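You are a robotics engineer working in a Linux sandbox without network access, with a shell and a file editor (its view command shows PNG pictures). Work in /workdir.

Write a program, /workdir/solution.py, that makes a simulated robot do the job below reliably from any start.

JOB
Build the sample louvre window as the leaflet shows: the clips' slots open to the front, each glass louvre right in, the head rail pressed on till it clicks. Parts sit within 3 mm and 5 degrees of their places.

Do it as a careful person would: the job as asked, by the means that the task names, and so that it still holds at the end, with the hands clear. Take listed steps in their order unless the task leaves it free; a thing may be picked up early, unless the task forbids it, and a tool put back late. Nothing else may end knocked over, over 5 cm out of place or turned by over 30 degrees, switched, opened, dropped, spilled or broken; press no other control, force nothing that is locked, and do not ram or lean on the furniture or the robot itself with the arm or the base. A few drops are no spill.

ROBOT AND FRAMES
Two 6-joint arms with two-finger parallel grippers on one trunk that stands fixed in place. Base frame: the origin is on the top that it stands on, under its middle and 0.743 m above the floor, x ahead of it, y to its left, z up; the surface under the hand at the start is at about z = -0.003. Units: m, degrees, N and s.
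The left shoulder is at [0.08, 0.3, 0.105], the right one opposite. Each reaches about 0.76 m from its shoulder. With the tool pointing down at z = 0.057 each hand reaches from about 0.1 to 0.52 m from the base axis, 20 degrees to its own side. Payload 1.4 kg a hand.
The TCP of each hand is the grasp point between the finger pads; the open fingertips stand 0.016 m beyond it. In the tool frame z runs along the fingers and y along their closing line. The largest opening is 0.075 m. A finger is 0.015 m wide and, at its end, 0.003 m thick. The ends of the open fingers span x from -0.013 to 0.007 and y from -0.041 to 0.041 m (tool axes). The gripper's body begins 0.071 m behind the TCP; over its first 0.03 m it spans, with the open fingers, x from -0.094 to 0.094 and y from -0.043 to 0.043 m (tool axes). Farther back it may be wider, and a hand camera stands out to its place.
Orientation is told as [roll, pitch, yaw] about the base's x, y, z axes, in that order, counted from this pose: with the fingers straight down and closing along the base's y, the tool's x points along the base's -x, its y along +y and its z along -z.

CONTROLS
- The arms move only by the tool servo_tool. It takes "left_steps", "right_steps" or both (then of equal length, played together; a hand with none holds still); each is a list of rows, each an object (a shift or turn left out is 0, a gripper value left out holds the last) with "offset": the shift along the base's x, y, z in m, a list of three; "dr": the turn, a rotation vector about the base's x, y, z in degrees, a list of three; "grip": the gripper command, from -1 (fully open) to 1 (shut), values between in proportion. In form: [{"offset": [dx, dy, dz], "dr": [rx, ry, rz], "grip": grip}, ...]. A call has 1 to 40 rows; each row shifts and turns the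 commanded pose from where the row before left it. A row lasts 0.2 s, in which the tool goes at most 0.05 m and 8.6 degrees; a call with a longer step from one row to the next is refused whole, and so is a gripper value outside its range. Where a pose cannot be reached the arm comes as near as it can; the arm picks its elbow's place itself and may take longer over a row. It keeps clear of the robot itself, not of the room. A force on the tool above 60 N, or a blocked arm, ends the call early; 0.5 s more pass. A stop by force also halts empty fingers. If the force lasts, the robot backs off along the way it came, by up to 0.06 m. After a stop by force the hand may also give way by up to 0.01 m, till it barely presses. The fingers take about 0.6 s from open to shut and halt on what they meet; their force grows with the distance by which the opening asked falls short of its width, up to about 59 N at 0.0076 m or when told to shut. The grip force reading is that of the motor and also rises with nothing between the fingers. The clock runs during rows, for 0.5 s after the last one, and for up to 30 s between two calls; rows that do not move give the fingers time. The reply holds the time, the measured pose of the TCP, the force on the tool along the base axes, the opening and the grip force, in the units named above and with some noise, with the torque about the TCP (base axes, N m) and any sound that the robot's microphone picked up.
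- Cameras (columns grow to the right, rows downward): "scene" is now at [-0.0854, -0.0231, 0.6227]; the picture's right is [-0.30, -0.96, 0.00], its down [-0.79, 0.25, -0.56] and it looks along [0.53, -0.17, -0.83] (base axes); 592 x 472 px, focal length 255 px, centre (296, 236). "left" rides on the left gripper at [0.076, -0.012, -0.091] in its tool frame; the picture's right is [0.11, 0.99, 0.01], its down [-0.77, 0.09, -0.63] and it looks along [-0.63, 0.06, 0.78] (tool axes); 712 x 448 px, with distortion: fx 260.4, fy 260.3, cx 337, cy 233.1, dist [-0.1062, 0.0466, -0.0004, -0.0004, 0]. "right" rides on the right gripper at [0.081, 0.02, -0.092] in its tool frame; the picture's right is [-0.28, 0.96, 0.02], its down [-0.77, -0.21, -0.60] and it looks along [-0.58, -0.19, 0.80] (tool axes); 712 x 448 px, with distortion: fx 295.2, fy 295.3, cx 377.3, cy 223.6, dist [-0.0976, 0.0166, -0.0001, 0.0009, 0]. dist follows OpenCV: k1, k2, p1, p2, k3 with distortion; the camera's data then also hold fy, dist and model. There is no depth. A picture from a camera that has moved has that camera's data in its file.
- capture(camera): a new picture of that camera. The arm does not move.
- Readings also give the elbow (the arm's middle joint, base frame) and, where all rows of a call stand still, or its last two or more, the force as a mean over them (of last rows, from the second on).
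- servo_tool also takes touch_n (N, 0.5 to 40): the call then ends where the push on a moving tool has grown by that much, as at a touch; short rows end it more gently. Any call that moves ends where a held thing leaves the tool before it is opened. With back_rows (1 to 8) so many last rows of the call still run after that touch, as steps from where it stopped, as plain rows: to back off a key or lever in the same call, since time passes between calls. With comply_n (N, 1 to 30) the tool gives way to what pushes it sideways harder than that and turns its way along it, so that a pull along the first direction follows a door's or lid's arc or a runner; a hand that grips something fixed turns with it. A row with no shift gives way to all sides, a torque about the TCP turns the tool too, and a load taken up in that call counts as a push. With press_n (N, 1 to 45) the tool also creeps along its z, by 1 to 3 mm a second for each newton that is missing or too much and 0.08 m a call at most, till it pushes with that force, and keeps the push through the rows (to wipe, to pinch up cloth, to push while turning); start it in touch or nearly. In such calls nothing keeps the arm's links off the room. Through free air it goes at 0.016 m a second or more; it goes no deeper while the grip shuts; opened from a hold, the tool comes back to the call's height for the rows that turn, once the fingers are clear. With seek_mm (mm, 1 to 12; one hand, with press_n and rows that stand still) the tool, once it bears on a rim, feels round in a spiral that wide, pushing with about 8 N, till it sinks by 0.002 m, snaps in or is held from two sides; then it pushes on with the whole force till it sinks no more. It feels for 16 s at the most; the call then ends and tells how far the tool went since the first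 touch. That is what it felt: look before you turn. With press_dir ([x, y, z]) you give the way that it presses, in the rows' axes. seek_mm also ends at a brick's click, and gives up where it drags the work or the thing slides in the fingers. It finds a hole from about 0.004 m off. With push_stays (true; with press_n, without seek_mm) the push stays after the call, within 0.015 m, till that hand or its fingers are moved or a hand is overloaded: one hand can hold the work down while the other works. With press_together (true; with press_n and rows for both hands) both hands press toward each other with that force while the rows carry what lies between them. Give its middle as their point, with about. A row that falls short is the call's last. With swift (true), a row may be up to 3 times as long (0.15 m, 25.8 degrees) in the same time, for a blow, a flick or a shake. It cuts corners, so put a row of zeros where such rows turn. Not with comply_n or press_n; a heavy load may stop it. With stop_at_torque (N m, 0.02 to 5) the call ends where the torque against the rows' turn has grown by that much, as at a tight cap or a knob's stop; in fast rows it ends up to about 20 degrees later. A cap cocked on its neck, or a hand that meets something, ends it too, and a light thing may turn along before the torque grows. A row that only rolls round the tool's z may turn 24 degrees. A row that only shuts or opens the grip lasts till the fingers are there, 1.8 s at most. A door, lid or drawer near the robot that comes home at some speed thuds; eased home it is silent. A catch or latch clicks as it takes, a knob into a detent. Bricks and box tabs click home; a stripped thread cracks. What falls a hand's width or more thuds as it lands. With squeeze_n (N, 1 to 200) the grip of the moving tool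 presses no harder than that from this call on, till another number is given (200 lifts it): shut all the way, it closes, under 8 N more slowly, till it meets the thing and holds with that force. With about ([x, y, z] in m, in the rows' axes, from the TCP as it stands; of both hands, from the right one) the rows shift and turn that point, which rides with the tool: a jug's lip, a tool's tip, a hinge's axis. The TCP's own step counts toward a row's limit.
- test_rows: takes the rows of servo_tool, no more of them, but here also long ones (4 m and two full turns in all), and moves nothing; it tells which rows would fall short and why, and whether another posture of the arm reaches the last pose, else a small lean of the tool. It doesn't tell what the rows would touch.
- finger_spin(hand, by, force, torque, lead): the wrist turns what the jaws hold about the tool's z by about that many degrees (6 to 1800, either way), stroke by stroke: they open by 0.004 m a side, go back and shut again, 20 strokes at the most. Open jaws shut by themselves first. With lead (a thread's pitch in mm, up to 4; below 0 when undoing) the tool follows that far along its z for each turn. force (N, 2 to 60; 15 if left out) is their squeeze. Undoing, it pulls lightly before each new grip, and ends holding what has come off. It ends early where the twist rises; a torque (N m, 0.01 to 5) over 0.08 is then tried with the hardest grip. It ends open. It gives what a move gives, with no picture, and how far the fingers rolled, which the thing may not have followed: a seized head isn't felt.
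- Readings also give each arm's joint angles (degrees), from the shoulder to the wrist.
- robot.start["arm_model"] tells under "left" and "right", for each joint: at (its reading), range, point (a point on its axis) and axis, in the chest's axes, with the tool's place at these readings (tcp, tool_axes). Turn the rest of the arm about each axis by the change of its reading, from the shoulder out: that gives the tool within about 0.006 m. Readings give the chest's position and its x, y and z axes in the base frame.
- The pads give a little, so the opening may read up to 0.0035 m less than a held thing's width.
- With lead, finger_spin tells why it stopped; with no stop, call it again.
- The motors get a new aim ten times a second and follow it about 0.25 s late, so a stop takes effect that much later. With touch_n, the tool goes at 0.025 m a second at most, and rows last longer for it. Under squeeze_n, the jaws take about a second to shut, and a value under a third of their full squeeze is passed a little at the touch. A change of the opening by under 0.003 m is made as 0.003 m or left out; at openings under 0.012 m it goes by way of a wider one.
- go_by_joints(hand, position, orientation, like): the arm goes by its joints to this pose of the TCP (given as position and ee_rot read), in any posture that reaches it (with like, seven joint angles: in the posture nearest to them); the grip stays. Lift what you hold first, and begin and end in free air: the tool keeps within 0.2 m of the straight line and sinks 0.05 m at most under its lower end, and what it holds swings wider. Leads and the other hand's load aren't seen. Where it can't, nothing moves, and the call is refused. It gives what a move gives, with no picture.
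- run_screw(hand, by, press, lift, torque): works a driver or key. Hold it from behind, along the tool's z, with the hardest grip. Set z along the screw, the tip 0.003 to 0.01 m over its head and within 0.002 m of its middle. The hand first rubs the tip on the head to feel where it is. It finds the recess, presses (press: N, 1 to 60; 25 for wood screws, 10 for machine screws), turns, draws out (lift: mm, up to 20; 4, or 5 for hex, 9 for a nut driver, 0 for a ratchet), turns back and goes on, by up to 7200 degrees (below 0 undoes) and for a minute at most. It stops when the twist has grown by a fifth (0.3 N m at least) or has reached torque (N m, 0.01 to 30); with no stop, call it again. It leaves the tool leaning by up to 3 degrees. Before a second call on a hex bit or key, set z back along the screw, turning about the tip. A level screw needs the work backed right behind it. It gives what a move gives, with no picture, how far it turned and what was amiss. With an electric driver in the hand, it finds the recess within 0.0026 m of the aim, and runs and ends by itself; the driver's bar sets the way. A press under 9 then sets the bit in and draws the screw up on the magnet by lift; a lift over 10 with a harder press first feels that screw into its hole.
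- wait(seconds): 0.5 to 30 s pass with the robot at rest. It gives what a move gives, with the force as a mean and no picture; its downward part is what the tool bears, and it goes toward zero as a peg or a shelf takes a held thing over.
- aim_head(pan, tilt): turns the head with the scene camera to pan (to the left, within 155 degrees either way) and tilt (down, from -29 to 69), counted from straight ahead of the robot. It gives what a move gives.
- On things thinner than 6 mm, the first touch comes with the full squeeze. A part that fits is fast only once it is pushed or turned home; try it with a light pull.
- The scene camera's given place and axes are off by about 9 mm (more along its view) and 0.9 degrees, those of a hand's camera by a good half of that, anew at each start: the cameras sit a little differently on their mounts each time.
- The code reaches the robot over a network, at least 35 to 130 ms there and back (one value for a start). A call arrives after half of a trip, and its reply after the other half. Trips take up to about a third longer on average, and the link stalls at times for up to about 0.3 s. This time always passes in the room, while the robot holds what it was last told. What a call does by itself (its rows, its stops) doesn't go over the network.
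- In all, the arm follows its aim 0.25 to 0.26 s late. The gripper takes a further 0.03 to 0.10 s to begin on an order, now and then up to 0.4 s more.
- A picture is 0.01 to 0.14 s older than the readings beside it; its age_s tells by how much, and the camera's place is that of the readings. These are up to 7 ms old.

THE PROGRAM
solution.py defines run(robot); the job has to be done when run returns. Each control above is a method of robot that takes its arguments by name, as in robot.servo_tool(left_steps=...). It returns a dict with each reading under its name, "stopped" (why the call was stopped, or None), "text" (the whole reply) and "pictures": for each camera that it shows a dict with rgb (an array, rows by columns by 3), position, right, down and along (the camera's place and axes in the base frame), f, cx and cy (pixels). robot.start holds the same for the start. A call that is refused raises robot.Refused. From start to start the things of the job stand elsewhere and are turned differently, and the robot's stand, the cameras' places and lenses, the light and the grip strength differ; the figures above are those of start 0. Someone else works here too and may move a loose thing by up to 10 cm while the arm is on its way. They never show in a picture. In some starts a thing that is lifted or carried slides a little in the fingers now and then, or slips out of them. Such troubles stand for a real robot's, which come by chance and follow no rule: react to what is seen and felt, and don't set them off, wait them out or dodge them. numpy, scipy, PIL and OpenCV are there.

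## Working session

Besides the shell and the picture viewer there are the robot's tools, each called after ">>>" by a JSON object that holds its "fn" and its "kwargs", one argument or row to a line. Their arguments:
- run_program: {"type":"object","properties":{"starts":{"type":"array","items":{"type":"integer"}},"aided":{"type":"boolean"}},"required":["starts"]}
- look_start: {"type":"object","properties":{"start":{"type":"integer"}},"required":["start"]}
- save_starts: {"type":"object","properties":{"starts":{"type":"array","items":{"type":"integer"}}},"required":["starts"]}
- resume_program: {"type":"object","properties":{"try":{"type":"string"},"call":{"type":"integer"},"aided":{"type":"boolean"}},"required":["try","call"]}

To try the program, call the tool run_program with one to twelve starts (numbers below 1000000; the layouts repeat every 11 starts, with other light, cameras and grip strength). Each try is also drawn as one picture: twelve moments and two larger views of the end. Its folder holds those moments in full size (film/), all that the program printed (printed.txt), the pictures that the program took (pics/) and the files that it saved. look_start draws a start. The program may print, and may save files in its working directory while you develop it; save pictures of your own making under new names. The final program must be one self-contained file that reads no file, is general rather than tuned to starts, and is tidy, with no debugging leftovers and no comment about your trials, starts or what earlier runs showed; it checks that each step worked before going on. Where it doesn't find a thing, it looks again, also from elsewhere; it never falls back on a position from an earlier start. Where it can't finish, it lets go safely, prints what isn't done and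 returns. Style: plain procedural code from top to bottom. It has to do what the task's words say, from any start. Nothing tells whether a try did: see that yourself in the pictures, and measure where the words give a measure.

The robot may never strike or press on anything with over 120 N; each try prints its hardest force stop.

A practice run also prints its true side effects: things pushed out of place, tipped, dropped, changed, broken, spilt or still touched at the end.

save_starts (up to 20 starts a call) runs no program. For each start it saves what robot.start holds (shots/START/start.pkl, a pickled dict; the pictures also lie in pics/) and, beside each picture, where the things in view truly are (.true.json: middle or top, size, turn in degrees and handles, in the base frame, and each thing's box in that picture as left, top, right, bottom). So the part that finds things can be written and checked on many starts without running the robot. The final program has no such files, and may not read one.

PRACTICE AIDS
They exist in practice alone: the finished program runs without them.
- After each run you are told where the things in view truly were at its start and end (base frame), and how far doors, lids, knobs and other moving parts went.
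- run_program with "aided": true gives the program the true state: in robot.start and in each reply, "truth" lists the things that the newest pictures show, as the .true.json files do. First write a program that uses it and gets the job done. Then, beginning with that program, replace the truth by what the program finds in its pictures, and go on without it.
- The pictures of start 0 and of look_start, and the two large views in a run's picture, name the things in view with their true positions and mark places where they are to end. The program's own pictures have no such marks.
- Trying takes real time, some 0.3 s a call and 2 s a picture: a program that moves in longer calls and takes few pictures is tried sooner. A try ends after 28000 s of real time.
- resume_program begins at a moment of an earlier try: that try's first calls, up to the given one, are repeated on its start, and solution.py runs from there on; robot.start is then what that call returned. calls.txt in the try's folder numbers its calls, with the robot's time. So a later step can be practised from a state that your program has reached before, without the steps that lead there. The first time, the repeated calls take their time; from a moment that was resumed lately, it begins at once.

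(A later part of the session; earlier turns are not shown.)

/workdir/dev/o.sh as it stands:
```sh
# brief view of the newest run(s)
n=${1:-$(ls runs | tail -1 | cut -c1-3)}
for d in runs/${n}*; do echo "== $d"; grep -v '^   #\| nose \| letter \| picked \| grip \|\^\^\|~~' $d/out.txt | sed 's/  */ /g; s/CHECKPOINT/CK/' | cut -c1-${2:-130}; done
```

```bash
cd /workdir && sh dev/o.sh "" 200
```

```text
== runs/023_start43
 @23 0 0 [1.9 2.3 5.2] [ 2.1 0.9 -2.9] [ 1.7 0.1 -6.5] [ 1.7 -0.8 -6.2] [ 0.7 -1.4 -11. ] [ 1. -0.9 -12.9] [ 0.4 -0.8 -13. ] [ 390.5 -189.7]
 @32 3 0 [1.6 2.7 5.3] [ 1.9 1.9 -2.5] [ 1.7 1.2 -7.4] [ 1.1 -0.2 -5.3] [ 0.6 -0.7 -8.9] [ 0.9 -0.6 -11.4] [ -0. -0.7 -11.4] [ 390.5 -189.7]
 @41 3 1.5 [3.4 3.9 4.9] [ 4.7 4.4 -0.2] [7.4 4. 0.2] [ 1.5 0.8 -2. ] [ 0.5 0. -10.1] [ 0.7 0. -12.1] [ 0.2 -0. -12. ] [ 390.5 -189.6]
 @52 3 -1.5 [1.2 0.5 3.3] [ 0.9 0.3 -1.2] [ 1.8 0.3 -7.7] [ 0.6 -0.8 -7.2] [-1.1 -1.7 -9.3] [ -0.8 -1. -12.4] [ -0.1 -0.5 -12.7] [ 390.4 -189.6]
 @61 6 0 [1.5 1.8 5.5] [ 1.8 2.3 -1.5] [ 2. 2.3 -1.6] [ 0.1 -1. -4.6] [-0.9 -0.9 -8.7] [ -0. -0.4 -13.3] [ 0.1 -0.5 -13.2] [ 390.3 -189.6]
 @72 6 1.5 [3.3 4. 4.6] [ 3.7 3.3 -0. ] [ 6.4 4.3 -1.4] [ 0.5 -0.1 -1.8] [-0.5 -0.8 -8.6] [ 0.4 -0.9 -13.1] [ 0.4 -0.9 -12.9] [ 390.3 -189.5]
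 @81 6 -1.5 [-0.1 0.1 5.5] [ 1.5 0.2 -2.6] [ 1.5 0.1 -6.6] [ 0.8 -1.5 -4.6] [ 0.1 -1.3 -10.1] [ 0.5 -0.8 -15.6] [ 0.5 -0.6 -15.1] [ 390.3 -189.5]
 @90 9 0 [2.1 2.3 5.1] [ 2.4 2.9 -1.6] [ 2.8 2.9 -2.2] [ 0. -0.3 -1.9] [ 0. -1.2 -6.7] [ 0.1 -1. -14.4] [ 0.3 -1.1 -13.8] [ 390.2 -189.5]
 @100 9 1.5 [2.8 4. 4.8] [ 6.7 4. -0.1] [ 6.8 4.3 -1.2] [ 0.8 0. -1. ] [-0. -1.1 -7.9] [ 0.2 -1.2 -13.3] [ 0.4 -1.4 -13. ] [ 390.2 -189.5]
 @110 9 -1.5 [0.2 0.6 4.7] [ 1.2 0.2 -1.5] [ 1.2 -0.4 -3.9] [-0.3 -2.5 -1.3] [-0.4 -2.6 -5.9] [ 0.3 -1.6 -14.4] [ 0.4 -1.3 -14.2] [ 390.2 -189.5]
cpu 9 real 261 calls 111
```

```bash
cd /workdir && wc -l src/*.py && cat src/a.py src/b.py
```

```text
  176 src/a.py
  194 src/b.py
  272 src/c.py
  173 src/d.py
  225 src/e.py
  316 src/f.py
  166 src/g.py
 1522 total
"""Builds the sample louvre window: four times two clips and a louvre, then the head rail.

Lengths are in mm, angles in degrees and poses are 4 x 4 matrices. One Kalman filter holds
the errors of the arms and cameras and the poses of all things. It is fed by fitting the
edges of box models to the pictures.
"""
import itertools
from types import SimpleNamespace

import cv2
import numpy as np
from scipy.linalg import block_diag
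from scipy.sparse.csgraph import dijkstra
from scipy.spatial.distance import cdist
from scipy.spatial.transform import Rotation

# ------------------------------------------------------------------ geometry

X, Y, Z = np.eye(3)
inv, norm = np.linalg.inv, np.linalg.norm
W = SimpleNamespace()  # what is known about the robot and the room


def pose(shift=(0, 0, 0), turn=(0, 0, 0)):
    shift, turn = np.broadcast_arrays(shift, turn)
    m = np.zeros(shift.shape[:-1] + (4, 4))
    m[..., :3, :3] = Rotation.from_rotvec(np.radians(turn)).as_matrix()
    m[..., :3, 3] = shift
    m[..., 3, 3] = 1
    return m


def spin(axis, angle, shift=(0, 0, 0)):
    return pose(shift, np.multiply.outer(angle, axis))


def turn_of(m):
    return Rotation.from_matrix(m[..., :3, :3].copy()).as_rotvec(degrees=True)


def apply(m, points):
    points = np.asarray(points, float)
    shift = m[..., :3, 3] if points.ndim == 1 else m[..., None, :3, 3]
    return points @ np.swapaxes(m[..., :3, :3], -1, -2) + shift


def plus(m, step):
    """Shifts a pose and turns it about its own origin."""
    out = pose(turn=step[..., 3:]) @ m
    out[..., :3, 3] = m[..., :3, 3] + step[..., :3]
    return out


def minus(a, b):
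    return np.concatenate([(a - b)[..., :3, 3], turn_of(a @ inv(b))], -1)


def yaw_of(m):
    return np.degrees(np.arctan2(m[..., 1, 0], m[..., 0, 0]))


def wrap(angle):
    return (angle + 180) % 360 - 180


def grid(*axes):
    return np.stack(np.meshgrid(*axes, indexing="ij"), -1).reshape(-1, len(axes)).astype(float)


def box_distance(boxes, points):
    """Signed distance to the nearest of the boxes (x0, x1, y0, y1, z0, z1)."""
    d = np.maximum(boxes[:, ::2] - points[:, None], points[:, None] - boxes[:, 1::2])
    return (norm(np.maximum(d, 0), axis=2) + np.minimum(d.max(2), 0)).min(1)


def behind_boxes(boxes, points, eye):
    ray = (eye - points + 1e-7)[:, None]
    a = (boxes[:, ::2] + 0.15 - points[:, None]) / ray
    b = (boxes[:, 1::2] - 0.15 - points[:, None]) / ray
    enter, leave = np.minimum(a, b).max(2), np.maximum(a, b).min(2)
    return (np.maximum(enter, 0) < np.minimum(leave, 1)).any(1)


def behind_balls(centres, radii, points, eye):
    outside = norm(centres - eye, axis=1) > radii + 15
    centres, radii, ray = centres[outside] - eye, radii[outside], points - eye
    dots, lengths = ray @ centres.T, (ray * ray).sum(1)[:, None]
    along = np.clip(dots / lengths, 0, 1)
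    return (along * (along * lengths - 2 * dots) + (centres ** 2).sum(1) < radii ** 2).any(1)


# ------------------------------------------------------------------ the parts at nominal size


def mirrored(*boxes):
    return list(boxes) + [(-b[1], -b[0]) + b[2:] for b in boxes]


def model(name, boxes, step, lines=(), weight=0, **more):
    """A union of boxes, with points and directions along its edges and further lines."""
    boxes, points, directions = np.array(boxes, float), [], []
    edges = [(np.array(a, float), np.array(b, float), False)
             for line in lines for a, b in zip(line, line[1:])]
    for box in boxes:
        corners = itertools.combinations(grid(*box.reshape(3, 2)), 2)
        edges += [(a, b, True) for a, b in corners if (a != b).sum() == 1]
    for a, b, of_box in edges:
        count, direction = max(1, int(norm(b - a) / step)), (b - a) / norm(b - a)
        p = a + np.outer((np.arange(count) + 0.5) / count, b - a)
        if of_box:
            around = grid((-0.2, 0.2), (-0.2, 0.2)) @ [np.roll(direction, 1), np.roll(direction, 2)]
            p = p[sum(box_distance(boxes, p + d) < 0 for d in around) % 2 == 1]
        points += list(p)
        directions += [direction] * len(p)
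    low, high = boxes[:, ::2].min(0), boxes[:, 1::2].max(0)
    hull = np.array(more.pop("hull", [np.c_[low, high].ravel()]), float)
    return SimpleNamespace(name=name, weight=weight, boxes=boxes, hull=hull, points=np.array(points),
                           directions=np.array(directions), corners=grid(*np.c_[low, high]),
                           middle=(low + high) / 2, radius=norm(high - low) / 2, **more)


def grips_round(point, turn, backs):
    """Tool poses that close along the turned y axis through a point, from all sides."""
    return np.array([pose(point, turn) @ spin(Y, angle) @ spin(Z, flip, (0, 0, -back))
                     for back in backs for flip in (0, 180) for angle in range(0, 360, 10)])


def clip_model(name, side, letter):
    """x runs from the foot to the slotted face; the slot opens toward side * y."""
    boxes = [(-17, -3, -12, 12, -20, 20), (-3, 0.4, -4.5, 4.5, -20, 20), (0.4, 17, -22, 22, -20, 20)]
    slot = [[(17, side * y, z) for y, z in
             ((22, 16.8), (18, 12.2), (-15.8, -11.6), (-12, -17.1), (19.3, 4.8), (22, 4.8))]]
    grips = [grips_round(point, turn, [back]) for back in (8, 17, 24)
             for point, turn in (((8, 0, 0), 0 * Z), ((0, 0, 0), 90 * Z), ((5, 0, 0), 90 * X))]
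    return model(name, boxes, 1.5, slot if side else (), side=side, letter=letter, colour="grey",
                 core=grid((-10, 8), (-8, 8), (-10, 15)), spacing=(3, 10, 360),
                 halo=apply(spin(Z, np.arange(0, 360, 30)), (50, 0, 10)), grips=np.concatenate(grips),
                 faces=pose(turn=[0 * X, 90 * X, -90 * X, 90 * Y, -90 * Y, 180 * X]))


JAMB_X, JAMB_TOP, SILL_TOP, CLIP_X, CLIP_HEIGHT, SLOT_SLOPE = 113, 202, 32, 103, 40, 35

# The frame's front, marked by the nose of the sill, is its -y.
FRAME = model(
    "frame",
    [(-145, 145, -55, 55, 0, 16), (-125, 125, -22, 22, 16, 32), (-100, 100, -30, -22, 17, 24)]
    + mirrored((120.5, 122.9, -12.5, 12.5, 32, 202), (103.1, 122.9, -14.9, -12.5, 32, 202),
               (103.1, 122.9, 12.5, 14.9, 32, 202), (103.1, 105.5, 5, 12.5, 32, 202),
               (103.1, 105.5, -12.5, -5, 32, 202)),
    3, hull=[(-145, 145, -55, 55, 0, 16), (-125, 125, -30, 22, 16, 32)]
    + mirrored((103, 123, -15, 15, 32, 202)), colour="red", spacing=(6, 4, 180), faces=spin(X, [0]),
    halo=grid((-150, 150), (-45, 45), (50, 120, 190)),
    core=np.r_[grid((0, -35, 35, -70, 70), (-12, 12), 30), grid((-113, 113), 0, (70, 110, 150, 190))])
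CLIP = clip_model("clip", 0, None)
LEFT_CLIP = clip_model("left clip", -1, [(6.3, 4), (6.3, -2.9), (11.2, -2.9)])
RIGHT_CLIP = clip_model("right clip", 1, [(11, 3.3), (11, -3.3), (7, -3.3), (6, -1.8), (7, 0.2), (11, 0.2),
                                          (7.8, 0.2), (5.9, 3.2)])
LOUVRE = model("louvre", [(-97.7, 97.7, -3, 3, -35, 35)], 2, weight=2.3,
               grips=np.array([spin(Y, 180 + tilt, (0, 0, 27)) @ spin(Z, flip)
                               for tilt in (0, 8, -8, 16, -16) for flip in (0, 180)]))
RAIL = model("head rail", [(-125, 125, -18, 18, 0, 15.5)] + mirrored((107, 119, -11.5, 11.5, -10, 0)),
             2, weight=1.2, colour="red", spacing=(5, 4, 180),
             halo=np.r_[grid((-90, 0, 90), (-40, 40), 20), grid((-145, 145), (-9, 0, 9), 20)],
             core=grid((0, -60, 60, -115, 115), (-9, 9), 12), faces=spin(X, [0, 90, -90, 180]),
             grips=np.concatenate([grips_round((x, 0, 8), 0 * Z, (6, 14)) for x in (0, -45, 45, -90, 90)]))
STAND_SLOTS = (-57, -19, 19, 57)
STAND = model("stand", [(-65, 65, -74, 74, 0, 26)], 3)
FULL_STAND = model("stand with louvres",
                   [(-65, 65, -74, 74, 0, 26)] + [(-97.7, 97.7, y - 3, y + 3, 8, 78) for y in STAND_SLOTS],
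                   3, colour="cyan", spacing=(5, 4, 180), core=grid((0, -88, 88), (-19, 19, -57, 57), (68, 35)),
                   halo=np.r_[grid((-120, 120), STAND_SLOTS, 50), grid((-60, 0, 60), (-95, 95), 50)])
# The leaflet is a board that leans back, printed with a title and four by three panels.
LEAFLET = model("leaflet", [(-210, 210, 0, 2, 0, 305)], 6, hull=[(-212, 212, -2, 60, 0, 307), (-212, 212, 0, 165, 0, 130)])
LEAFLET_INK = np.array([(-198, 158, -1, 1, 275, 297), (103, 195, -1, 1, 25, 62)]
                       + [(x - 30, x + 30, -1, 1, z, z + 60) for x in (-152, -51, 50) for z in (12, 100, 189)]
                       + [(121, 181, -1, 1, z, z + 60) for z in (100, 189)], float)


# ------------------------------------------------------------------ arms

LOWEST = np.array([-148, -88, 2, -88, 2, -118.0])
HIGHEST = np.array([148, 118, 175, 88, 178, 118.0])
WANDER = np.array([0.1, 0.1, 0.1, 0.15, 0.18, 0.22])
DOWN = spin(Y, 180)

# Balls (x, y, z, radius) that cover each link; a finger's are (x, z, radius).
LINK_BALLS = [np.array(balls, float) for balls in (
    [(0, 0, -60, 45), (20, 0, 0, 48)],
    [(0, 0, z, 38) for z in (45, 90, 135, 180, 220)] + [(0, 0, 264, 48)],
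    [(10, 0, 55, 45), (55, 0, 60, 42), (245, 0, 60, 42)] + [(x, 0, 60, 32) for x in (100, 135, 170, 205)],
    [(35, 0, -5, 32), (70, 0, -30, 32), (72, 0, -74, 38)],
    [(-44, 0, z, 30) for z in (-95, -125, -155, -180)] + [(x, 0, -120, 9) for x in (0, 20, 40, 60)]
    + [(x, y, -73, 14) for x in (-85, -58, -30, -2) for y in (-38, -13, 13, 38)])]
FINGER_BALLS = np.array([
    (5, 14, 2), (-4, 14, 2), (4, 7, 3.5), (-6, 7, 3.5), (4, 0, 5), (-8, 0, 5), (4, -8, 7), (-17, -8, 7),
    (3, -18, 9), (-14, -18, 9), (-31, -18, 9), (2, -31, 12), (-22, -31, 12), (-47, -31, 12),
    (1, -50, 16), (-24, -50, 16), (-48, -50, 16), (-72, -52, 16)], float)


def chain(arm, q):
    """Poses of the links at joint angles q; the last one is the tool."""
    q = np.asarray(q, float).T
    turret = spin(Z, q[0], arm.shoulder)
    upper = turret @ spin(Y, q[1], (20, 0, 0))
    fore = upper @ spin(Y, q[2] - 90, (0, 0, 264))
    wrist = fore @ spin(Y, q[3] - 90, (245, 0, 60))
    hand = wrist @ spin(X, 90 - q[4], (0, 0, -74)) @ spin(Z, -q[5]) @ spin(Y, 180, (-44, 0, -166.3))
    return turret, upper, fore, wrist, hand


def angles(arm, m):
    """Joint angles for tool poses; out of reach, they come out beyond their limits."""
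    wx, wy, wz = (apply(m, (-44, 0, -166.3)) - arm.shoulder).T
    swing = np.degrees(np.arctan2(wy, wx))
    r = spin(Z, -swing) @ m @ DOWN
    pitch = np.arctan2(r[..., 0, 2], r[..., 2, 2])
    out, up = np.hypot(wx, wy) - 20 + 74 * np.sin(pitch), wz + 74 * np.cos(pitch)
    a, b, d = 264, np.hypot(245, 60), np.hypot(out, up)
    lean = np.arctan2(out, up) - np.arccos(np.clip((a * a + d * d - b * b) / (2 * a * d), -1, 1))
    elbow = np.pi + np.arctan2(60, 245) - np.arccos(np.clip((a * a + b * b - d * d) / (2 * a * b), -1, 1))
    rest = np.degrees([lean, elbow * (d < a + b - 4), pitch + np.pi - lean - elbow,
                       np.arccos(np.clip(-r[..., 1, 2], -1, 1)), -np.arctan2(r[..., 1, 0], r[..., 1, 1])])
    return np.array([swing, *rest]).T


def leeway(q):
    return np.minimum(q - LOWEST, HIGHEST - q).min(-1)


def joint_error(arm, q, x):
    """True less read joint angles: offsets, sag under weight, play and a wandering rest."""
    upper, fore, hand = np.radians(np.cumsum(q[..., 1:4], -1) - (0, 90, 180)).T
    wrist = 0.2 * np.cos(hand) - 1.3 * np.sin(hand)
    elbow = wrist + 4.8 * np.cos(fore) + 1.2 * np.sin(fore)
    load = np.array([0 * hand, elbow + 8.3 * np.sin(upper), elbow, wrist, 0 * hand, 0 * hand]).T
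    return (x[..., arm.offset] + (0.07 + x[..., arm.sag]) * load
            - (0.07 + x[..., arm.play]) * arm.flank + x[..., arm.wander])


def footing(arm, x):
    return plus(pose(arm.shoulder), x[..., arm.base]) @ pose(-arm.shoulder)


def links(arm, q, x):
    """True poses of the links at joint readings q."""
    base = footing(arm, x)
    return [base @ m for m in chain(arm, q + joint_error(arm, q, x))]


def tool(arm, x=None):
    return links(arm, arm.q, W.x if x is None else x)[-1]


def solve(arm, m):
    """Joint readings at which the tool truly has these poses."""
    q = angles(arm, inv(footing(arm, W.x)) @ m)
    return q - joint_error(arm, q, W.x)


def balls(arm, q, width=None):
    """Centres and radii of the balls that cover an arm at joint readings q."""
    x, z, r = FINGER_BALLS.T
    y = (arm.width if width is None else width) / 2 + r
    hand = np.vstack([LINK_BALLS[-1], np.r_[apply(arm.mount, (0, 0, -14)), 19],
                      np.c_[x, y, z, r], np.c_[x, -y, z, r]])
    local = LINK_BALLS[:-1] + [hand]
    return (np.concatenate([apply(m, b[:, :3]) for m, b in zip(links(arm, q, W.x), local)], -2),
            np.concatenate([b[:, 3] for b in local]))


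# ------------------------------------------------------------------ the estimate


def unknowns(sigmas):
    index = len(W.x) + np.arange(len(sigmas))
    W.x = np.r_[W.x, np.zeros(len(sigmas))]
    W.cov = block_diag(W.cov, np.diag(np.square(sigmas)))
    return index


def read_tool(reply, name):
    turn = Rotation.from_euler("xyz", reply[name + "_ee_rot"], degrees=True).as_rotvec(degrees=True)
    return pose(np.multiply(reply[name + "_position"], 1000), turn) @ DOWN


def read_camera(picture):
    axes = np.array([picture["right"], picture["down"], picture["along"]]).T
    return pose(np.multiply(picture["position"], 1000), turn_of(axes))


def new_arm(name, side):
    start = W.robot.start
    at = read_tool(start, name)
    arm = SimpleNamespace(
        name=name, shoulder=np.array([60, 300 * side, 105.0]), command=at, flank=np.zeros(6),
        width=start[name + "_width"] * 1000, mount=inv(at) @ read_camera(start["pictures"][name]),
        offset=unknowns([0.8, 0.8, 1, 1.5, 2, 3]), sag=unknowns([0.05] * 6),
        play=unknowns([0.07] * 6), wander=unknowns(WANDER), bracket=unknowns([4] * 3 + [0.4] * 3),
        base=unknowns([4, 4, 2, 0.6, 0.6, 0.1]))
    arm.q = angles(arm, at)
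    return arm


def begin(robot):
    W.robot, W.random, W.unseen = robot, np.random.default_rng(0), 290
    W.x, W.cov, W.things, W.heard = np.zeros(0), np.zeros((0, 0)), [], ""
    W.table, W.size = unknowns([6, 0.06])
    W.head = unknowns([7, 7, 12, 0.7, 0.7, 0.7])
    W.left, W.right = W.arms = new_arm("left", 1), new_arm("right", -1)


def moved(arm, at):
    """Takes in a new reading of the tool; the farther it went, the less the old error holds."""
    q = angles(arm, at)
    keep = np.exp(-abs(q - arm.q).sum() / 25 - abs(q - arm.q) / 5)
    arm.flank = np.clip(arm.flank + (q - arm.q) / 0.17, -1, 1)
    arm.q, i = q, arm.wander
    W.x[i] *= keep
    W.cov[i] *= keep[:, None]
    W.cov[:, i] *= keep
    W.cov[i, i] += WANDER ** 2 * (1 - keep ** 2)


def other_arm(arm):
    return W.left if arm is W.right else W.right


def is_arm(holder):
    return holder is W.left or holder is W.right


def place(thing, x=None):
    """Pose of a thing, of a tool or (for None) of the table top."""
    x = W.x if x is None else x
    if thing is None:
        return pose(np.multiply.outer(x[..., W.table] - 4, Z))
    if is_arm(thing):
        return tool(thing, x)
    return place(thing.on, x) @ plus(thing.pose, x[..., thing.index])


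def size(thing=None):
    return np.exp(W.x[W.size if thing is None else thing.size])


def loose(shift, turn):
    """Uncertainty of a thing that rests on something level."""
    return np.array([shift, shift, 0.1, 0.05, 0.05, turn])


def doubt(thing, sigmas):
    W.cov[thing.index, thing.index] += np.square(sigmas)


def put(thing, on, at, sigmas):
    """Notes that a thing now has this pose and rides on a tool, a thing or the table."""
    thing.on, thing.pose = on, inv(place(on)) @ at
    W.x[thing.index] = W.cov[thing.index] = W.cov[:, thing.index] = 0
    doubt(thing, sigmas)


def new_thing(kind, on, at, sigmas):
    thing = SimpleNamespace(number=len(W.x), kind=kind, index=unknowns(np.zeros(6)), size=W.size)
    put(thing, on, at, sigmas)
    W.things.append(thing)
    return thing


def held(arm):
    return next((t for t in W.things if t.on is arm), None)
```

```bash
cd /workdir && cat src/c.py src/d.py
```

```text
# ------------------------------------------------------------------ seeing


def take(arm):
    """A picture from that hand (or, for None, the head), with its edges and colours."""
    name = arm.name if arm else "scene"
    picture = W.robot.capture(camera=name)["pictures"][name]
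    lens = np.array([[picture["f"], 0, picture["cx"]],
                     [0, picture.get("fy", picture["f"]), picture["cy"]], [0, 0, 1]])
    rgb = np.ascontiguousarray(picture["rgb"], np.uint8)
    maps = cv2.initUndistortRectifyMap(lens, np.array(picture.get("dist", np.zeros(5))), None, lens,
                                       rgb.shape[1::-1], cv2.CV_32FC1)
    rgb = cv2.remap(rgb, *maps, cv2.INTER_CUBIC, borderMode=cv2.BORDER_REPLICATE)
    shot = SimpleNamespace(arm=arm, at=read_camera(picture), lens=lens, last=np.array(rgb.shape[1::-1]) - 1,
                           tone=cv2.GaussianBlur(np.sqrt(rgb + np.float32(8)), (0, 0), 0.6))
    if arm:
        moved(arm, shot.at @ inv(arm.mount))

    soft = cv2.GaussianBlur(shot.tone, (0, 0), 0.6)
    gx, gy = cv2.Sobel(soft, -1, 1, 0), cv2.Sobel(soft, -1, 0, 1)
    angle = np.arctan2(2 * (gx * gy).sum(2), (gx * gx - gy * gy).sum(2)) / 2
    strength = np.sqrt((gx * gx + gy * gy).sum(2)) * 125
    faint = float(np.clip(1.6 * np.median(strength), 130, 260))
    edges = cv2.Canny(np.int16(strength * np.cos(angle)), np.int16(strength * np.sin(angle)),
                      faint, 1.7 * faint, L2gradient=True) > 0
    shot.faint = faint / 1000
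    shot.to_edge = np.array([
        cv2.distanceTransform(np.uint8(~edges | (abs(np.sin(angle - a)) > 0.28)), cv2.DIST_L2, 3)
        for a in np.arange(12) * np.pi / 12])

    r, g, b = 2 * np.log(soft).transpose(2, 0, 1)
    hue = np.dstack([r - g, g - b])
    ahead = pixels(shot, apply(inv(camera(shot)), grid(range(100, 600, 15), range(-400, 50, 15), 0)))
    ahead = np.r_[ahead[in_picture(shot, ahead)], [shot.last / 2]]
    table = np.clip(2 - norm((hue - np.median(lookup(shot, hue, ahead), 0)) * (10, 6), axis=2), 0, 1)
    grey = np.clip(np.minimum(0.45 - abs(r - b), 0.3 - abs(r - g + 0.03)) / 0.15, 0, 1)
    ink = cv2.morphologyEx(g, cv2.MORPH_BLACKHAT, np.ones((25, 25)))
    shot.ink = cv2.GaussianBlur(np.clip(ink / 0.4, 0, 1), (0, 0), 2.5)
    shot.colours = {"grey": (grey * (1 - table / 2), table)}
    for colour, level in (("red", (r - g - 0.55) / 0.3), ("cyan", ((g + b) / 2 - r + 0.02) / 0.1)):
        shot.colours[colour] = np.clip(level, 0, 1), 1 - np.clip(level, 0, 1)
    return shot


def camera(shot, x=None):
    x = W.x if x is None else x
    at, i = (tool(shot.arm, x) @ shot.arm.mount, shot.arm.bracket) if shot.arm else (shot.at, W.head)
    return at @ pose(x[..., i[:3]], x[..., i[3:]])


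def relative(shot, thing, x):
    """Pose of a thing before the camera, as if it had its nominal size."""
    m = inv(camera(shot, x)) @ place(thing, x)
    m[..., :3, 3] /= np.exp(x[..., thing.size, None])
    return m


def pixels(shot, points):
    return points[..., :2] / np.maximum(points[..., 2:], 1) * np.diag(shot.lens)[:2] + shot.lens[:2, 2]


def outline(shot, m, kind, which):
    """Pixels of a model's edge points, and the edges' normals there."""
    at = pixels(shot, apply(m, kind.points[which]))
    along = pixels(shot, apply(m, kind.points[which] + 0.1 * kind.directions[which])) - at
    return at, along[..., ::-1] * (1, -1) / (norm(along, axis=-1, keepdims=True) + 1e-9)


def lookup(shot, image, at, *layer):
    u, v = np.moveaxis(np.clip(at + 0.5, 0, shot.last).astype(int), -1, 0)
    return image[(*layer, v, u)]


def in_picture(shot, at):
    return ((at > 3) & (at < shot.last - 3)).all(-1)


def nearness(shot, at, normals, reach):
    """1 on an edge that runs the same way, falling to 0 at so many pixels from it."""
    layer = np.round(np.arctan2(normals[..., 1], normals[..., 0]) * 12 / np.pi).astype(int) % 12
    near = np.maximum(1 - lookup(shot, shot.to_edge, at, layer) / reach, 0)
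    return np.where(in_picture(shot, at), near, 0.2)


def covered(points, eye, but=None, arms=None):
    """Which points lie behind the arms, the head's pole or things other than this one."""
    hidden = behind_balls(POLE[:-3, :3], POLE[:-3, 3] - 8, points, eye)
    for arm in W.arms if arms is None else arms:
        centres, radii = balls(arm, arm.q)
        hidden |= behind_balls(centres, radii + (0 if but and but.on is arm else 3), points, eye)
    for thing in W.things:
        if thing is not but:
            back, s = inv(place(thing)), size(thing)
            hidden |= behind_boxes(thing.kind.hull, apply(back, points) / s, apply(back, eye) / s)
    return hidden


def in_view(shot, thing, m):
    """Indices of the edge points that the picture should show, some 3 pixels apart."""
    kind, lens = thing.kind, camera(shot)
    at = pixels(shot, apply(m, kind.points))
    i = np.flatnonzero(in_picture(shot, at) & (apply(m, kind.points)[:, 2] > 25))
    i = i[~behind_boxes(kind.boxes, kind.points[i], inv(m)[:3, 3])]
    i = i[np.unique(np.c_[at[i] // 3, kind.directions[i]], axis=0, return_index=True)[1]]
    return i[~covered(apply(lens, apply(m, kind.points[i]) * size(thing)), lens[:3, 3], thing)]


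def edge_offsets(shot, at, normals, reach):
    """Offset and strength of the best edge along each normal, to a fraction of a pixel."""
    steps = np.arange(-reach - 1, reach + 1.1, 0.5)
    across = at[:, None] + steps[:, None] * normals[:, None]
    profile = sum(cv2.remap(shot.tone, np.float32(across + side * normals[:, None, ::-1] * (1, -1)), None,
                            cv2.INTER_CUBIC, borderMode=cv2.BORDER_REPLICATE) for side in (-1.3, 0, 1.3)) / 3
    slope = norm(profile[:, 2:] - profile[:, :-2], axis=2)
    steps, a, b, c = steps[2:-2], slope[:, :-2], slope[:, 1:-1], slope[:, 2:]
    merit = ((b >= a) & (b > c) & (b > shot.faint)) * np.minimum(b, 0.8) * np.exp(-0.85 * (steps / reach) ** 2)
    best = np.arange(len(at)), merit.argmax(1)
    a, b, c = a[best], b[best], c[best]
    return steps[best[1]] + (a - c) / 4 / np.minimum(a - 2 * b + c, -1e-6), b * (merit[best] > 0)


def rough_fit(shot, kind, m, cov, which):
    """Searches the poses that the uncertainty allows for the one nearest to the edges."""
    which = W.random.permutation(which)[:200]
    at, normals = outline(shot, m, kind, which)
    root, tries = np.linalg.cholesky(cov), W.random.normal(size=(2000, 6))
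    spread = np.median(norm(outline(shot, plus(m, tries[:30] @ root.T), kind, which)[0] - at, axis=2))
    if spread < 1.5:
        return m
    tries = tries[:int(200 * spread)]
    for reach in np.geomspace(np.clip(spread, 3, 12), 2, int(np.clip(spread, 5, 12))):
        at = pixels(shot, apply(plus(m, tries @ root.T), kind.points[which]))
        merit = nearness(shot, at, normals, reach).mean(1) - 0.002 * (tries ** 2).sum(1)
        best = tries[np.argsort(-merit)[:30]]
        scatter = W.random.normal(size=(390, 30)) @ (best - best.mean(0)) / 10
        tries = np.r_[best[:5], np.tile(best, (13, 1)) + scatter]
    return plus(m, root @ best[0])


def fit(shot, thing, expected, cov):
    """Lays a thing's edges on the picture. None if too little of it is in view."""
    kind, which = thing.kind, in_view(shot, thing, expected)
    if len(which) < 25:
        return None
    m = rough_fit(shot, kind, expected, cov, which)
    which = in_view(shot, thing, m)
    if len(which) < 25:
        return None
    noise = (0.13 + (0.25 * shot.lens[0, 0] / norm(apply(m, kind.middle))) ** 2) * max(1, len(which) / 60) ** 0.75
    for reach in (3, 2, 2, 1.5):
        at, normals = outline(shot, m, kind, which)
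        offsets, strength = edge_offsets(shot, at, normals, reach)
        nudged = pixels(shot, apply(plus(m, np.eye(6) / 100), kind.points[which]))
        slopes, step = ((nudged - at) * normals).sum(2) * 100, np.zeros(6)
        for _ in range(4):
            miss = offsets - step @ slopes
            weights = np.minimum(strength / 0.6, 1) ** 2 / (1 + (miss * 4 / reach) ** 2) / noise
            information = slopes * weights @ slopes.T
            step = np.linalg.solve(information + inv(cov),
                                   slopes @ (weights * offsets) - inv(cov) @ minus(m, expected))
        m = plus(m, step)
    miss = offsets - step @ slopes
    return SimpleNamespace(pose=m, information=information, pull=slopes @ (weights * miss), count=len(which),
                           match=np.mean((strength > 0) * np.exp(-(miss / 0.7) ** 2)))


def linearised(shot, thing, x):
    m = relative(shot, thing, x)
    return m, minus(relative(shot, thing, x + np.eye(len(x)) / 1000), m).T * 1000


MODEL_ERROR = np.diag(np.square([0.15, 0.15, 0.3, 0.1, 0.1, 0.1]))
GOOD_MATCH = 0.45


def expect(shot, thing):
    """A thing's pose before the camera, its uncertainty, and how it hangs on the unknowns."""
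    expected, slopes = linearised(shot, thing, W.x)
    return expected, slopes @ W.cov @ slopes.T + 4 * MODEL_ERROR, slopes


def observe(shot, thing, sigmas=None):
    """Corrects the estimate by one thing in a picture, allowing for a move of that size.

    True if the thing is there, False if it isn't, None if its place is out of view.
    """
    expected, cov, slopes = expect(shot, thing)
    found = fit(shot, thing, expected, cov)
    if found is None:
        return None
    if sigmas is not None:
        shifts = slopes[:, thing.index] * sigmas
        other = fit(shot, thing, expected, cov + shifts @ shifts.T)
        found = other if other and other.match > found.match + 0.1 else found
    surprise = minus(found.pose, expected)
    surprise = surprise @ inv(cov) @ surprise
    trace(shot, thing, found, surprise)  # dev
    if found.match < GOOD_MATCH or (surprise > 25 and sigmas is None):
        return False
    if surprise > 15 and sigmas is not None:
        doubt(thing, sigmas)

    soften = inv(np.eye(6) + found.information @ MODEL_ERROR)
    information, x = soften @ found.information, W.x
    for _ in range(3):
        m, slopes = linearised(shot, thing, x)
        gain = W.cov @ slopes.T @ inv(np.eye(6) + information @ slopes @ W.cov @ slopes.T)
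        x = W.x + gain @ (soften @ found.pull + information @ (minus(found.pose, m) + slopes @ (x - W.x)))
    cov = W.cov - gain @ information @ slopes @ W.cov
    W.x, W.cov = x, (cov + cov.T) / 2
    return True


def resting(kind, spots, yaws, face=np.eye(4), scale=None):
    """Poses of a thing that lies on the table, turned onto that face."""
    low = apply(face, kind.corners)[:, 2].min() * (scale or size())
    return place(None) @ spin(Z, yaws, np.insert(np.asarray(spots, float), 2, -low, -1)) @ face


def tint(shot, kind, face, scale, tries):
    """How well the colours on and round a thing fit, for each try (x, y, yaw)."""
    m = inv(camera(shot)) @ spin(Z, tries[:, 2], tries * (1, 1, 0))
    core = apply(resting(kind, (0, 0), 0, face, scale), kind.core * scale)
    on, beside = (lookup(shot, colour, pixels(shot, apply(m, points))).mean(1)
                  for colour, points in zip(shot.colours[kind.colour], (core, kind.halo * scale)))
    return on * (0.3 + 0.7 * beside)


def likeness(shot, kind, face, scale, tries, reach):
    """How well edges and colours fit, for each try (x, y, yaw)."""
    m = inv(camera(shot)) @ resting(kind, tries[:, :2], tries[:, 2], face, scale)
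    m[:, :3, 3] /= scale
    which = np.linspace(0, len(kind.points) - 1, 150).astype(int)
    eyes = inv(m)[:, :3, 3]
    _, first, group = np.unique(np.round(eyes / norm(eyes, axis=1)[:, None] * 5) @ (1, 11, 121),
                                return_index=True, return_inverse=True)
    shown = np.array([~behind_boxes(kind.boxes, kind.points[which], eye) for eye in eyes[first]])[group]
    edges = (nearness(shot, *outline(shot, m, kind, which), reach) * shown).sum(1) / (shown.sum(1) + 1)
    return edges * np.sqrt(tint(shot, kind, face, scale, tries))


def find(shot, kind, face=np.eye(4), scale=None, most=2):
    """The likeliest poses of things of this kind on the free table, with their likeness."""
    scale, lens = scale or size(), camera(shot)
    step, turn, period = kind.spacing
    height = apply(resting(kind, (0, 0), 0, face, scale), kind.core[0] * scale)[2]
    points = grid(range(0, 860, step), range(-800, 360, step), height)
    at = pixels(shot, apply(inv(lens), points))
    points = points[in_picture(shot, at) & (lookup(shot, shot.colours[kind.colour][0], at) > 0.4)]
    points = points[room(points, 0) > 8]
    points = points[~covered(points, lens[:3, 3])]
    if not len(points):
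        return []
    yaws = np.arange(0, period, turn)
    tries = points[:, None] - apply(spin(Z, yaws) @ face, kind.core[0] * scale)
    tries[..., 2] = yaws
    tries, results, what = tries.reshape(-1, 3), [], (shot, kind, face, scale)
    merit = np.concatenate([tint(*what, part) for part in np.array_split(tries, 10)])
    tries = tries[np.argsort(-merit)[:3000 * most]]
    merit = np.concatenate([likeness(*what, part, 4) for part in np.array_split(tries, most)])
    while len(tries) and len(results) < most:
        best = tries[merit.argmax()]
        far = norm(tries[:, :2] - best[:2], axis=1) > 34
        tries, merit = tries[far], merit[far]
        for width in (1, 0.5, 0.25):
            near = best + np.r_[[(0, 0, 0)], W.random.normal(size=(150, 3)) * (step, step, turn) * width]
            rates = likeness(*what, near, 2.5)
            best = near[rates.argmax()]
        results.append((rates.max(), resting(kind, best[:2], best[2], face, scale)))
    return sorted(results, key=lambda result: -result[0])


# ------------------------------------------------------------------ moving

POLE = np.array([(0, 0, 20, 60), (0, 0, 55, 55)] + [(-z / 10, 0, z, 38) for z in range(100, 600, 35)], float)
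PLATES = np.array([(-20, 70, -400, -200, -10, 22), (-20, 70, 200, 400, -10, 22)], float)
STIFFNESS = np.array([24, 24, 24, 3, 3, 3])  # N mm per square degree
JOINT_COST = np.array([1, 1, 1, 0.6, 0.5, 0.25])


def room(centres, radii, skip=(), most=55):
    """Free space between each ball and the things on the table."""
    gap, radii = np.full(len(centres), float(most)), np.broadcast_to(radii, len(centres))
    for thing in W.things:
        if not any(thing is t for t in skip):
            at, s = place(thing), size(thing)
            near = norm(centres - apply(at, thing.kind.middle * s), axis=1) < thing.kind.radius * s + most + radii
            if near.any():
                d = box_distance(thing.kind.hull * s, apply(inv(at), centres[near])) - radii[near]
                gap[near] = np.minimum(gap[near], d)
    return gap


def clearance(arm, q, width=None, skip=()):
    """Least free space round the arm and its load for each row of joint readings."""
    centres, radii = balls(arm, q, width)
    load = held(arm)
    if load and not any(load is t for t in skip):
        points = np.r_[load.kind.corners, load.kind.points[::8]] * size()
        carried = links(arm, q, W.x)[-1] @ inv(tool(arm)) @ place(load)
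        centres = np.concatenate([centres, apply(carried, points)], 1)
        radii, skip = np.r_[radii, np.zeros(len(points))], (*skip, load)
    own = norm(centres[:, 18:, None] - centres[:, None, :7], axis=3) - radii[18:, None] - radii[:7]
    centres, radii, other = centres[:, 4:], radii[4:], other_arm(arm)
    fixed = np.r_[np.column_stack(balls(other, other.q)), POLE]
    flat, flat_radii = centres.reshape(-1, 3), np.tile(radii, len(q))
    boxes = np.r_[PLATES, [(W.unseen / 1.6, 1000, -1000, 1000, -100, W.unseen)]]
    gap = np.minimum.reduce([(cdist(flat, fixed[:, :3]) - fixed[:, 3]).min(1), box_distance(boxes, flat),
                             flat[:, 2] - place(None)[2, 3]]) - flat_radii
    gap = np.minimum(gap, room(flat, flat_radii, skip))
    return np.minimum(gap.reshape(len(q), -1).min(1), own.min((1, 2)))


def send(arm, commands, width=None, still=1, **options):
    """Runs the tool through commanded poses, then sets the opening. False if it was stopped."""
    poses = np.array([arm.command, *commands])
    steps = minus(poses[1:], poses[:-1]) if len(commands) else []
    rows = [{"offset": (s[:3] / 1000).tolist(), "dr": s[3:].tolist()} for s in steps]
    if width is not None:
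        rows.append({"grip": float(np.clip(1 - width / 37.5, -1, 1))})
    rows += [{"offset": [0, 0, 0]}] * still
    arm.command = poses[-1]
    for i in range(0, len(rows), 40):
        reply = W.robot.servo_tool(**{arm.name + "_steps": rows[i:i + 40]}, **options)
        W.heard += str(reply.get("heard") or "")
        for each in W.arms:
            each.width = reply[each.name + "_width"] * 1000
            moved(each, read_tool(reply, each.name))
        if reply["stopped"] or any("out of reach" in key for key in reply):
            arm.command = read_tool(reply, arm.name)
            return False
    return True


def line(a, b, step=25.0, turn=6.0):
    d = minus(b, a)
    count = int(max(norm(d[:3]) / step, norm(d[3:]) / turn)) + 1
    return plus(a, np.outer(np.arange(1, count + 1) / count, d))


def order(arm, q):
    """The tool command for these joint readings, allowing for the sag under the hand's load."""
    load = held(arm)
    if load:
        heights = np.array([(chain(arm, q + d)[-1] @ load.pose)[..., 2, 3] for d in np.eye(7, 6)]).T
        q = q + load.kind.weight * size() ** 3 * (heights[..., :6] - heights[..., 6:]) / STIFFNESS
    return chain(arm, q)[-1]


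def glide(arm, *targets, step=25.0, keep_lag=False, **options):
    """Moves the tool along straight lines; keep_lag goes on allowing for what it now trails by."""
    commands, lag = [arm.command], keep_lag * minus(arm.command, order(arm, arm.q))
    for target in targets:
        commands += list(line(commands[-1], plus(order(arm, solve(arm, target)), lag), step, min(step, 6)))
    return send(arm, commands[1:], **options)


def settle(arm, target, tolerance=1.5, rounds=3):
    """Adds to the command what the soft joints fall short by."""
    for _ in range(rounds):
        miss = minus(target, tool(arm))
        if max(norm(miss[:3]), 1.5 * norm(miss[3:])) > tolerance:
            send(arm, line(arm.command, plus(arm.command, np.clip(miss, -8, 8)), 3, 2))


def between(a, b, step):
    return np.linspace(a, b, int(norm((b - a) * JOINT_COST) / step) + 2)


def route(arm, goal, gap):
    """Corners of a free way in joint space, or None."""
    start = arm.q
    ends = np.array([start, goal])
    need = min(gap, clearance(arm, ends).min() - 2)
    if clearance(arm, between(start, goal, 2)).min() > need:
        return ends
    share = np.clip(W.random.uniform(-0.3, 1.3, (600, 4)), 0, 1)
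    share[::2, 1:3] = share[::2, :1]
    nodes = start + share[:, [0, 1, 1, 1, 2, 2]] * (goal - start)
    nodes[:, 1:5] += share[:, 3:] ** 2 * (resting_joints(arm) - nodes)[:, 1:5]
    nodes += W.random.normal((0, -0.6, -0.3, -0.5, 0, 0), 1, (600, 6)) * W.random.uniform(2, 25, (600, 1))
    nodes = nodes[leeway(nodes) > 4]
    nodes = nodes[abs(angles(arm, chain(arm, nodes)[-1]) - nodes).max(1) < 1]
    nodes = np.r_[ends, nodes[clearance(arm, nodes) > gap + 3]]
    cost, free = cdist(nodes * JOINT_COST, nodes * JOINT_COST) + 5, set()
    for _ in range(400):
        before = dijkstra(cost, indices=1, return_predecessors=True)[1]
        if before[0] < 0:
            break
        way = [0]
        while way[-1] != 1:
            way.append(before[way[-1]])
        for a, b in zip(way, way[1:]):
            if (a, b) not in free and clearance(arm, between(nodes[a], nodes[b], 2)).min() <= need:
                cost[a, b] = cost[b, a] = np.inf
                cost[max(a, b)] += 3
                break
            free.add((a, b))
        else:
            return nodes[way]
    return None


def travel(arm, goal):
    """Takes the arm to these joint readings, round whatever is in the way."""
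    way = next((w for w in (route(arm, goal, gap) for gap in (22, 22, 16, 10)) if w is not None), None)
    if way is None or leeway(goal) < 0:
        return False
    commands = [arm.command]
    for a, b in zip(way, way[1:]):
        for m in order(arm, between(a, b, 4)[1:]):
            commands += list(line(commands[-1], m, 45, 8.3))
    return send(arm, commands[1:], still=2)


def aloft(arm, bearing, reach, height, tilt):
    """A tool pose in the arm's own upright plane, with the fingers tilted outward."""
    return spin(Z, bearing, arm.shoulder * (1, 1, 0)) @ spin(Y, 180 - tilt, (reach, 0, height))


def resting_joints(arm):
    return solve(arm, aloft(arm, 5 if arm is W.right else -15, 260, 360, 52))


def rest(arm):
    return travel(arm, resting_joints(arm))


def look(arm, target, distance, side=Z, cone=50, thing=None, whim=5):
    """A picture of a point, taken by that hand from about that distance and side, or None."""
    lenses = pose(turn=Rotation.random(6000, W.random).as_rotvec(degrees=True))
    back = apply(lenses, (0, 0.25, -0.97))
    off = np.degrees(np.arccos(np.clip(back @ side / norm(side), -1, 1)))
    lenses[:, :3, 3] = target + back * distance * W.random.uniform(0.9, 1.15, (len(back), 1))
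    q = solve(arm, lenses @ inv(arm.mount))
    cost = norm((q - arm.q) * JOINT_COST, axis=1) / 2 + off + whim * W.random.random(len(q))
    ranks = np.argsort(cost)
    for i in ranks[((leeway(q) > 4) & (off < cone))[ranks]][:150]:
        if clearance(arm, q[[i]])[0] > 25 and not covered(
                target + grid((-10, 10), (-10, 10), 10), lenses[i, :3, 3], thing, [other_arm(arm)]).any():
            if travel(arm, q[i]):
                return take(arm)
    return None
```

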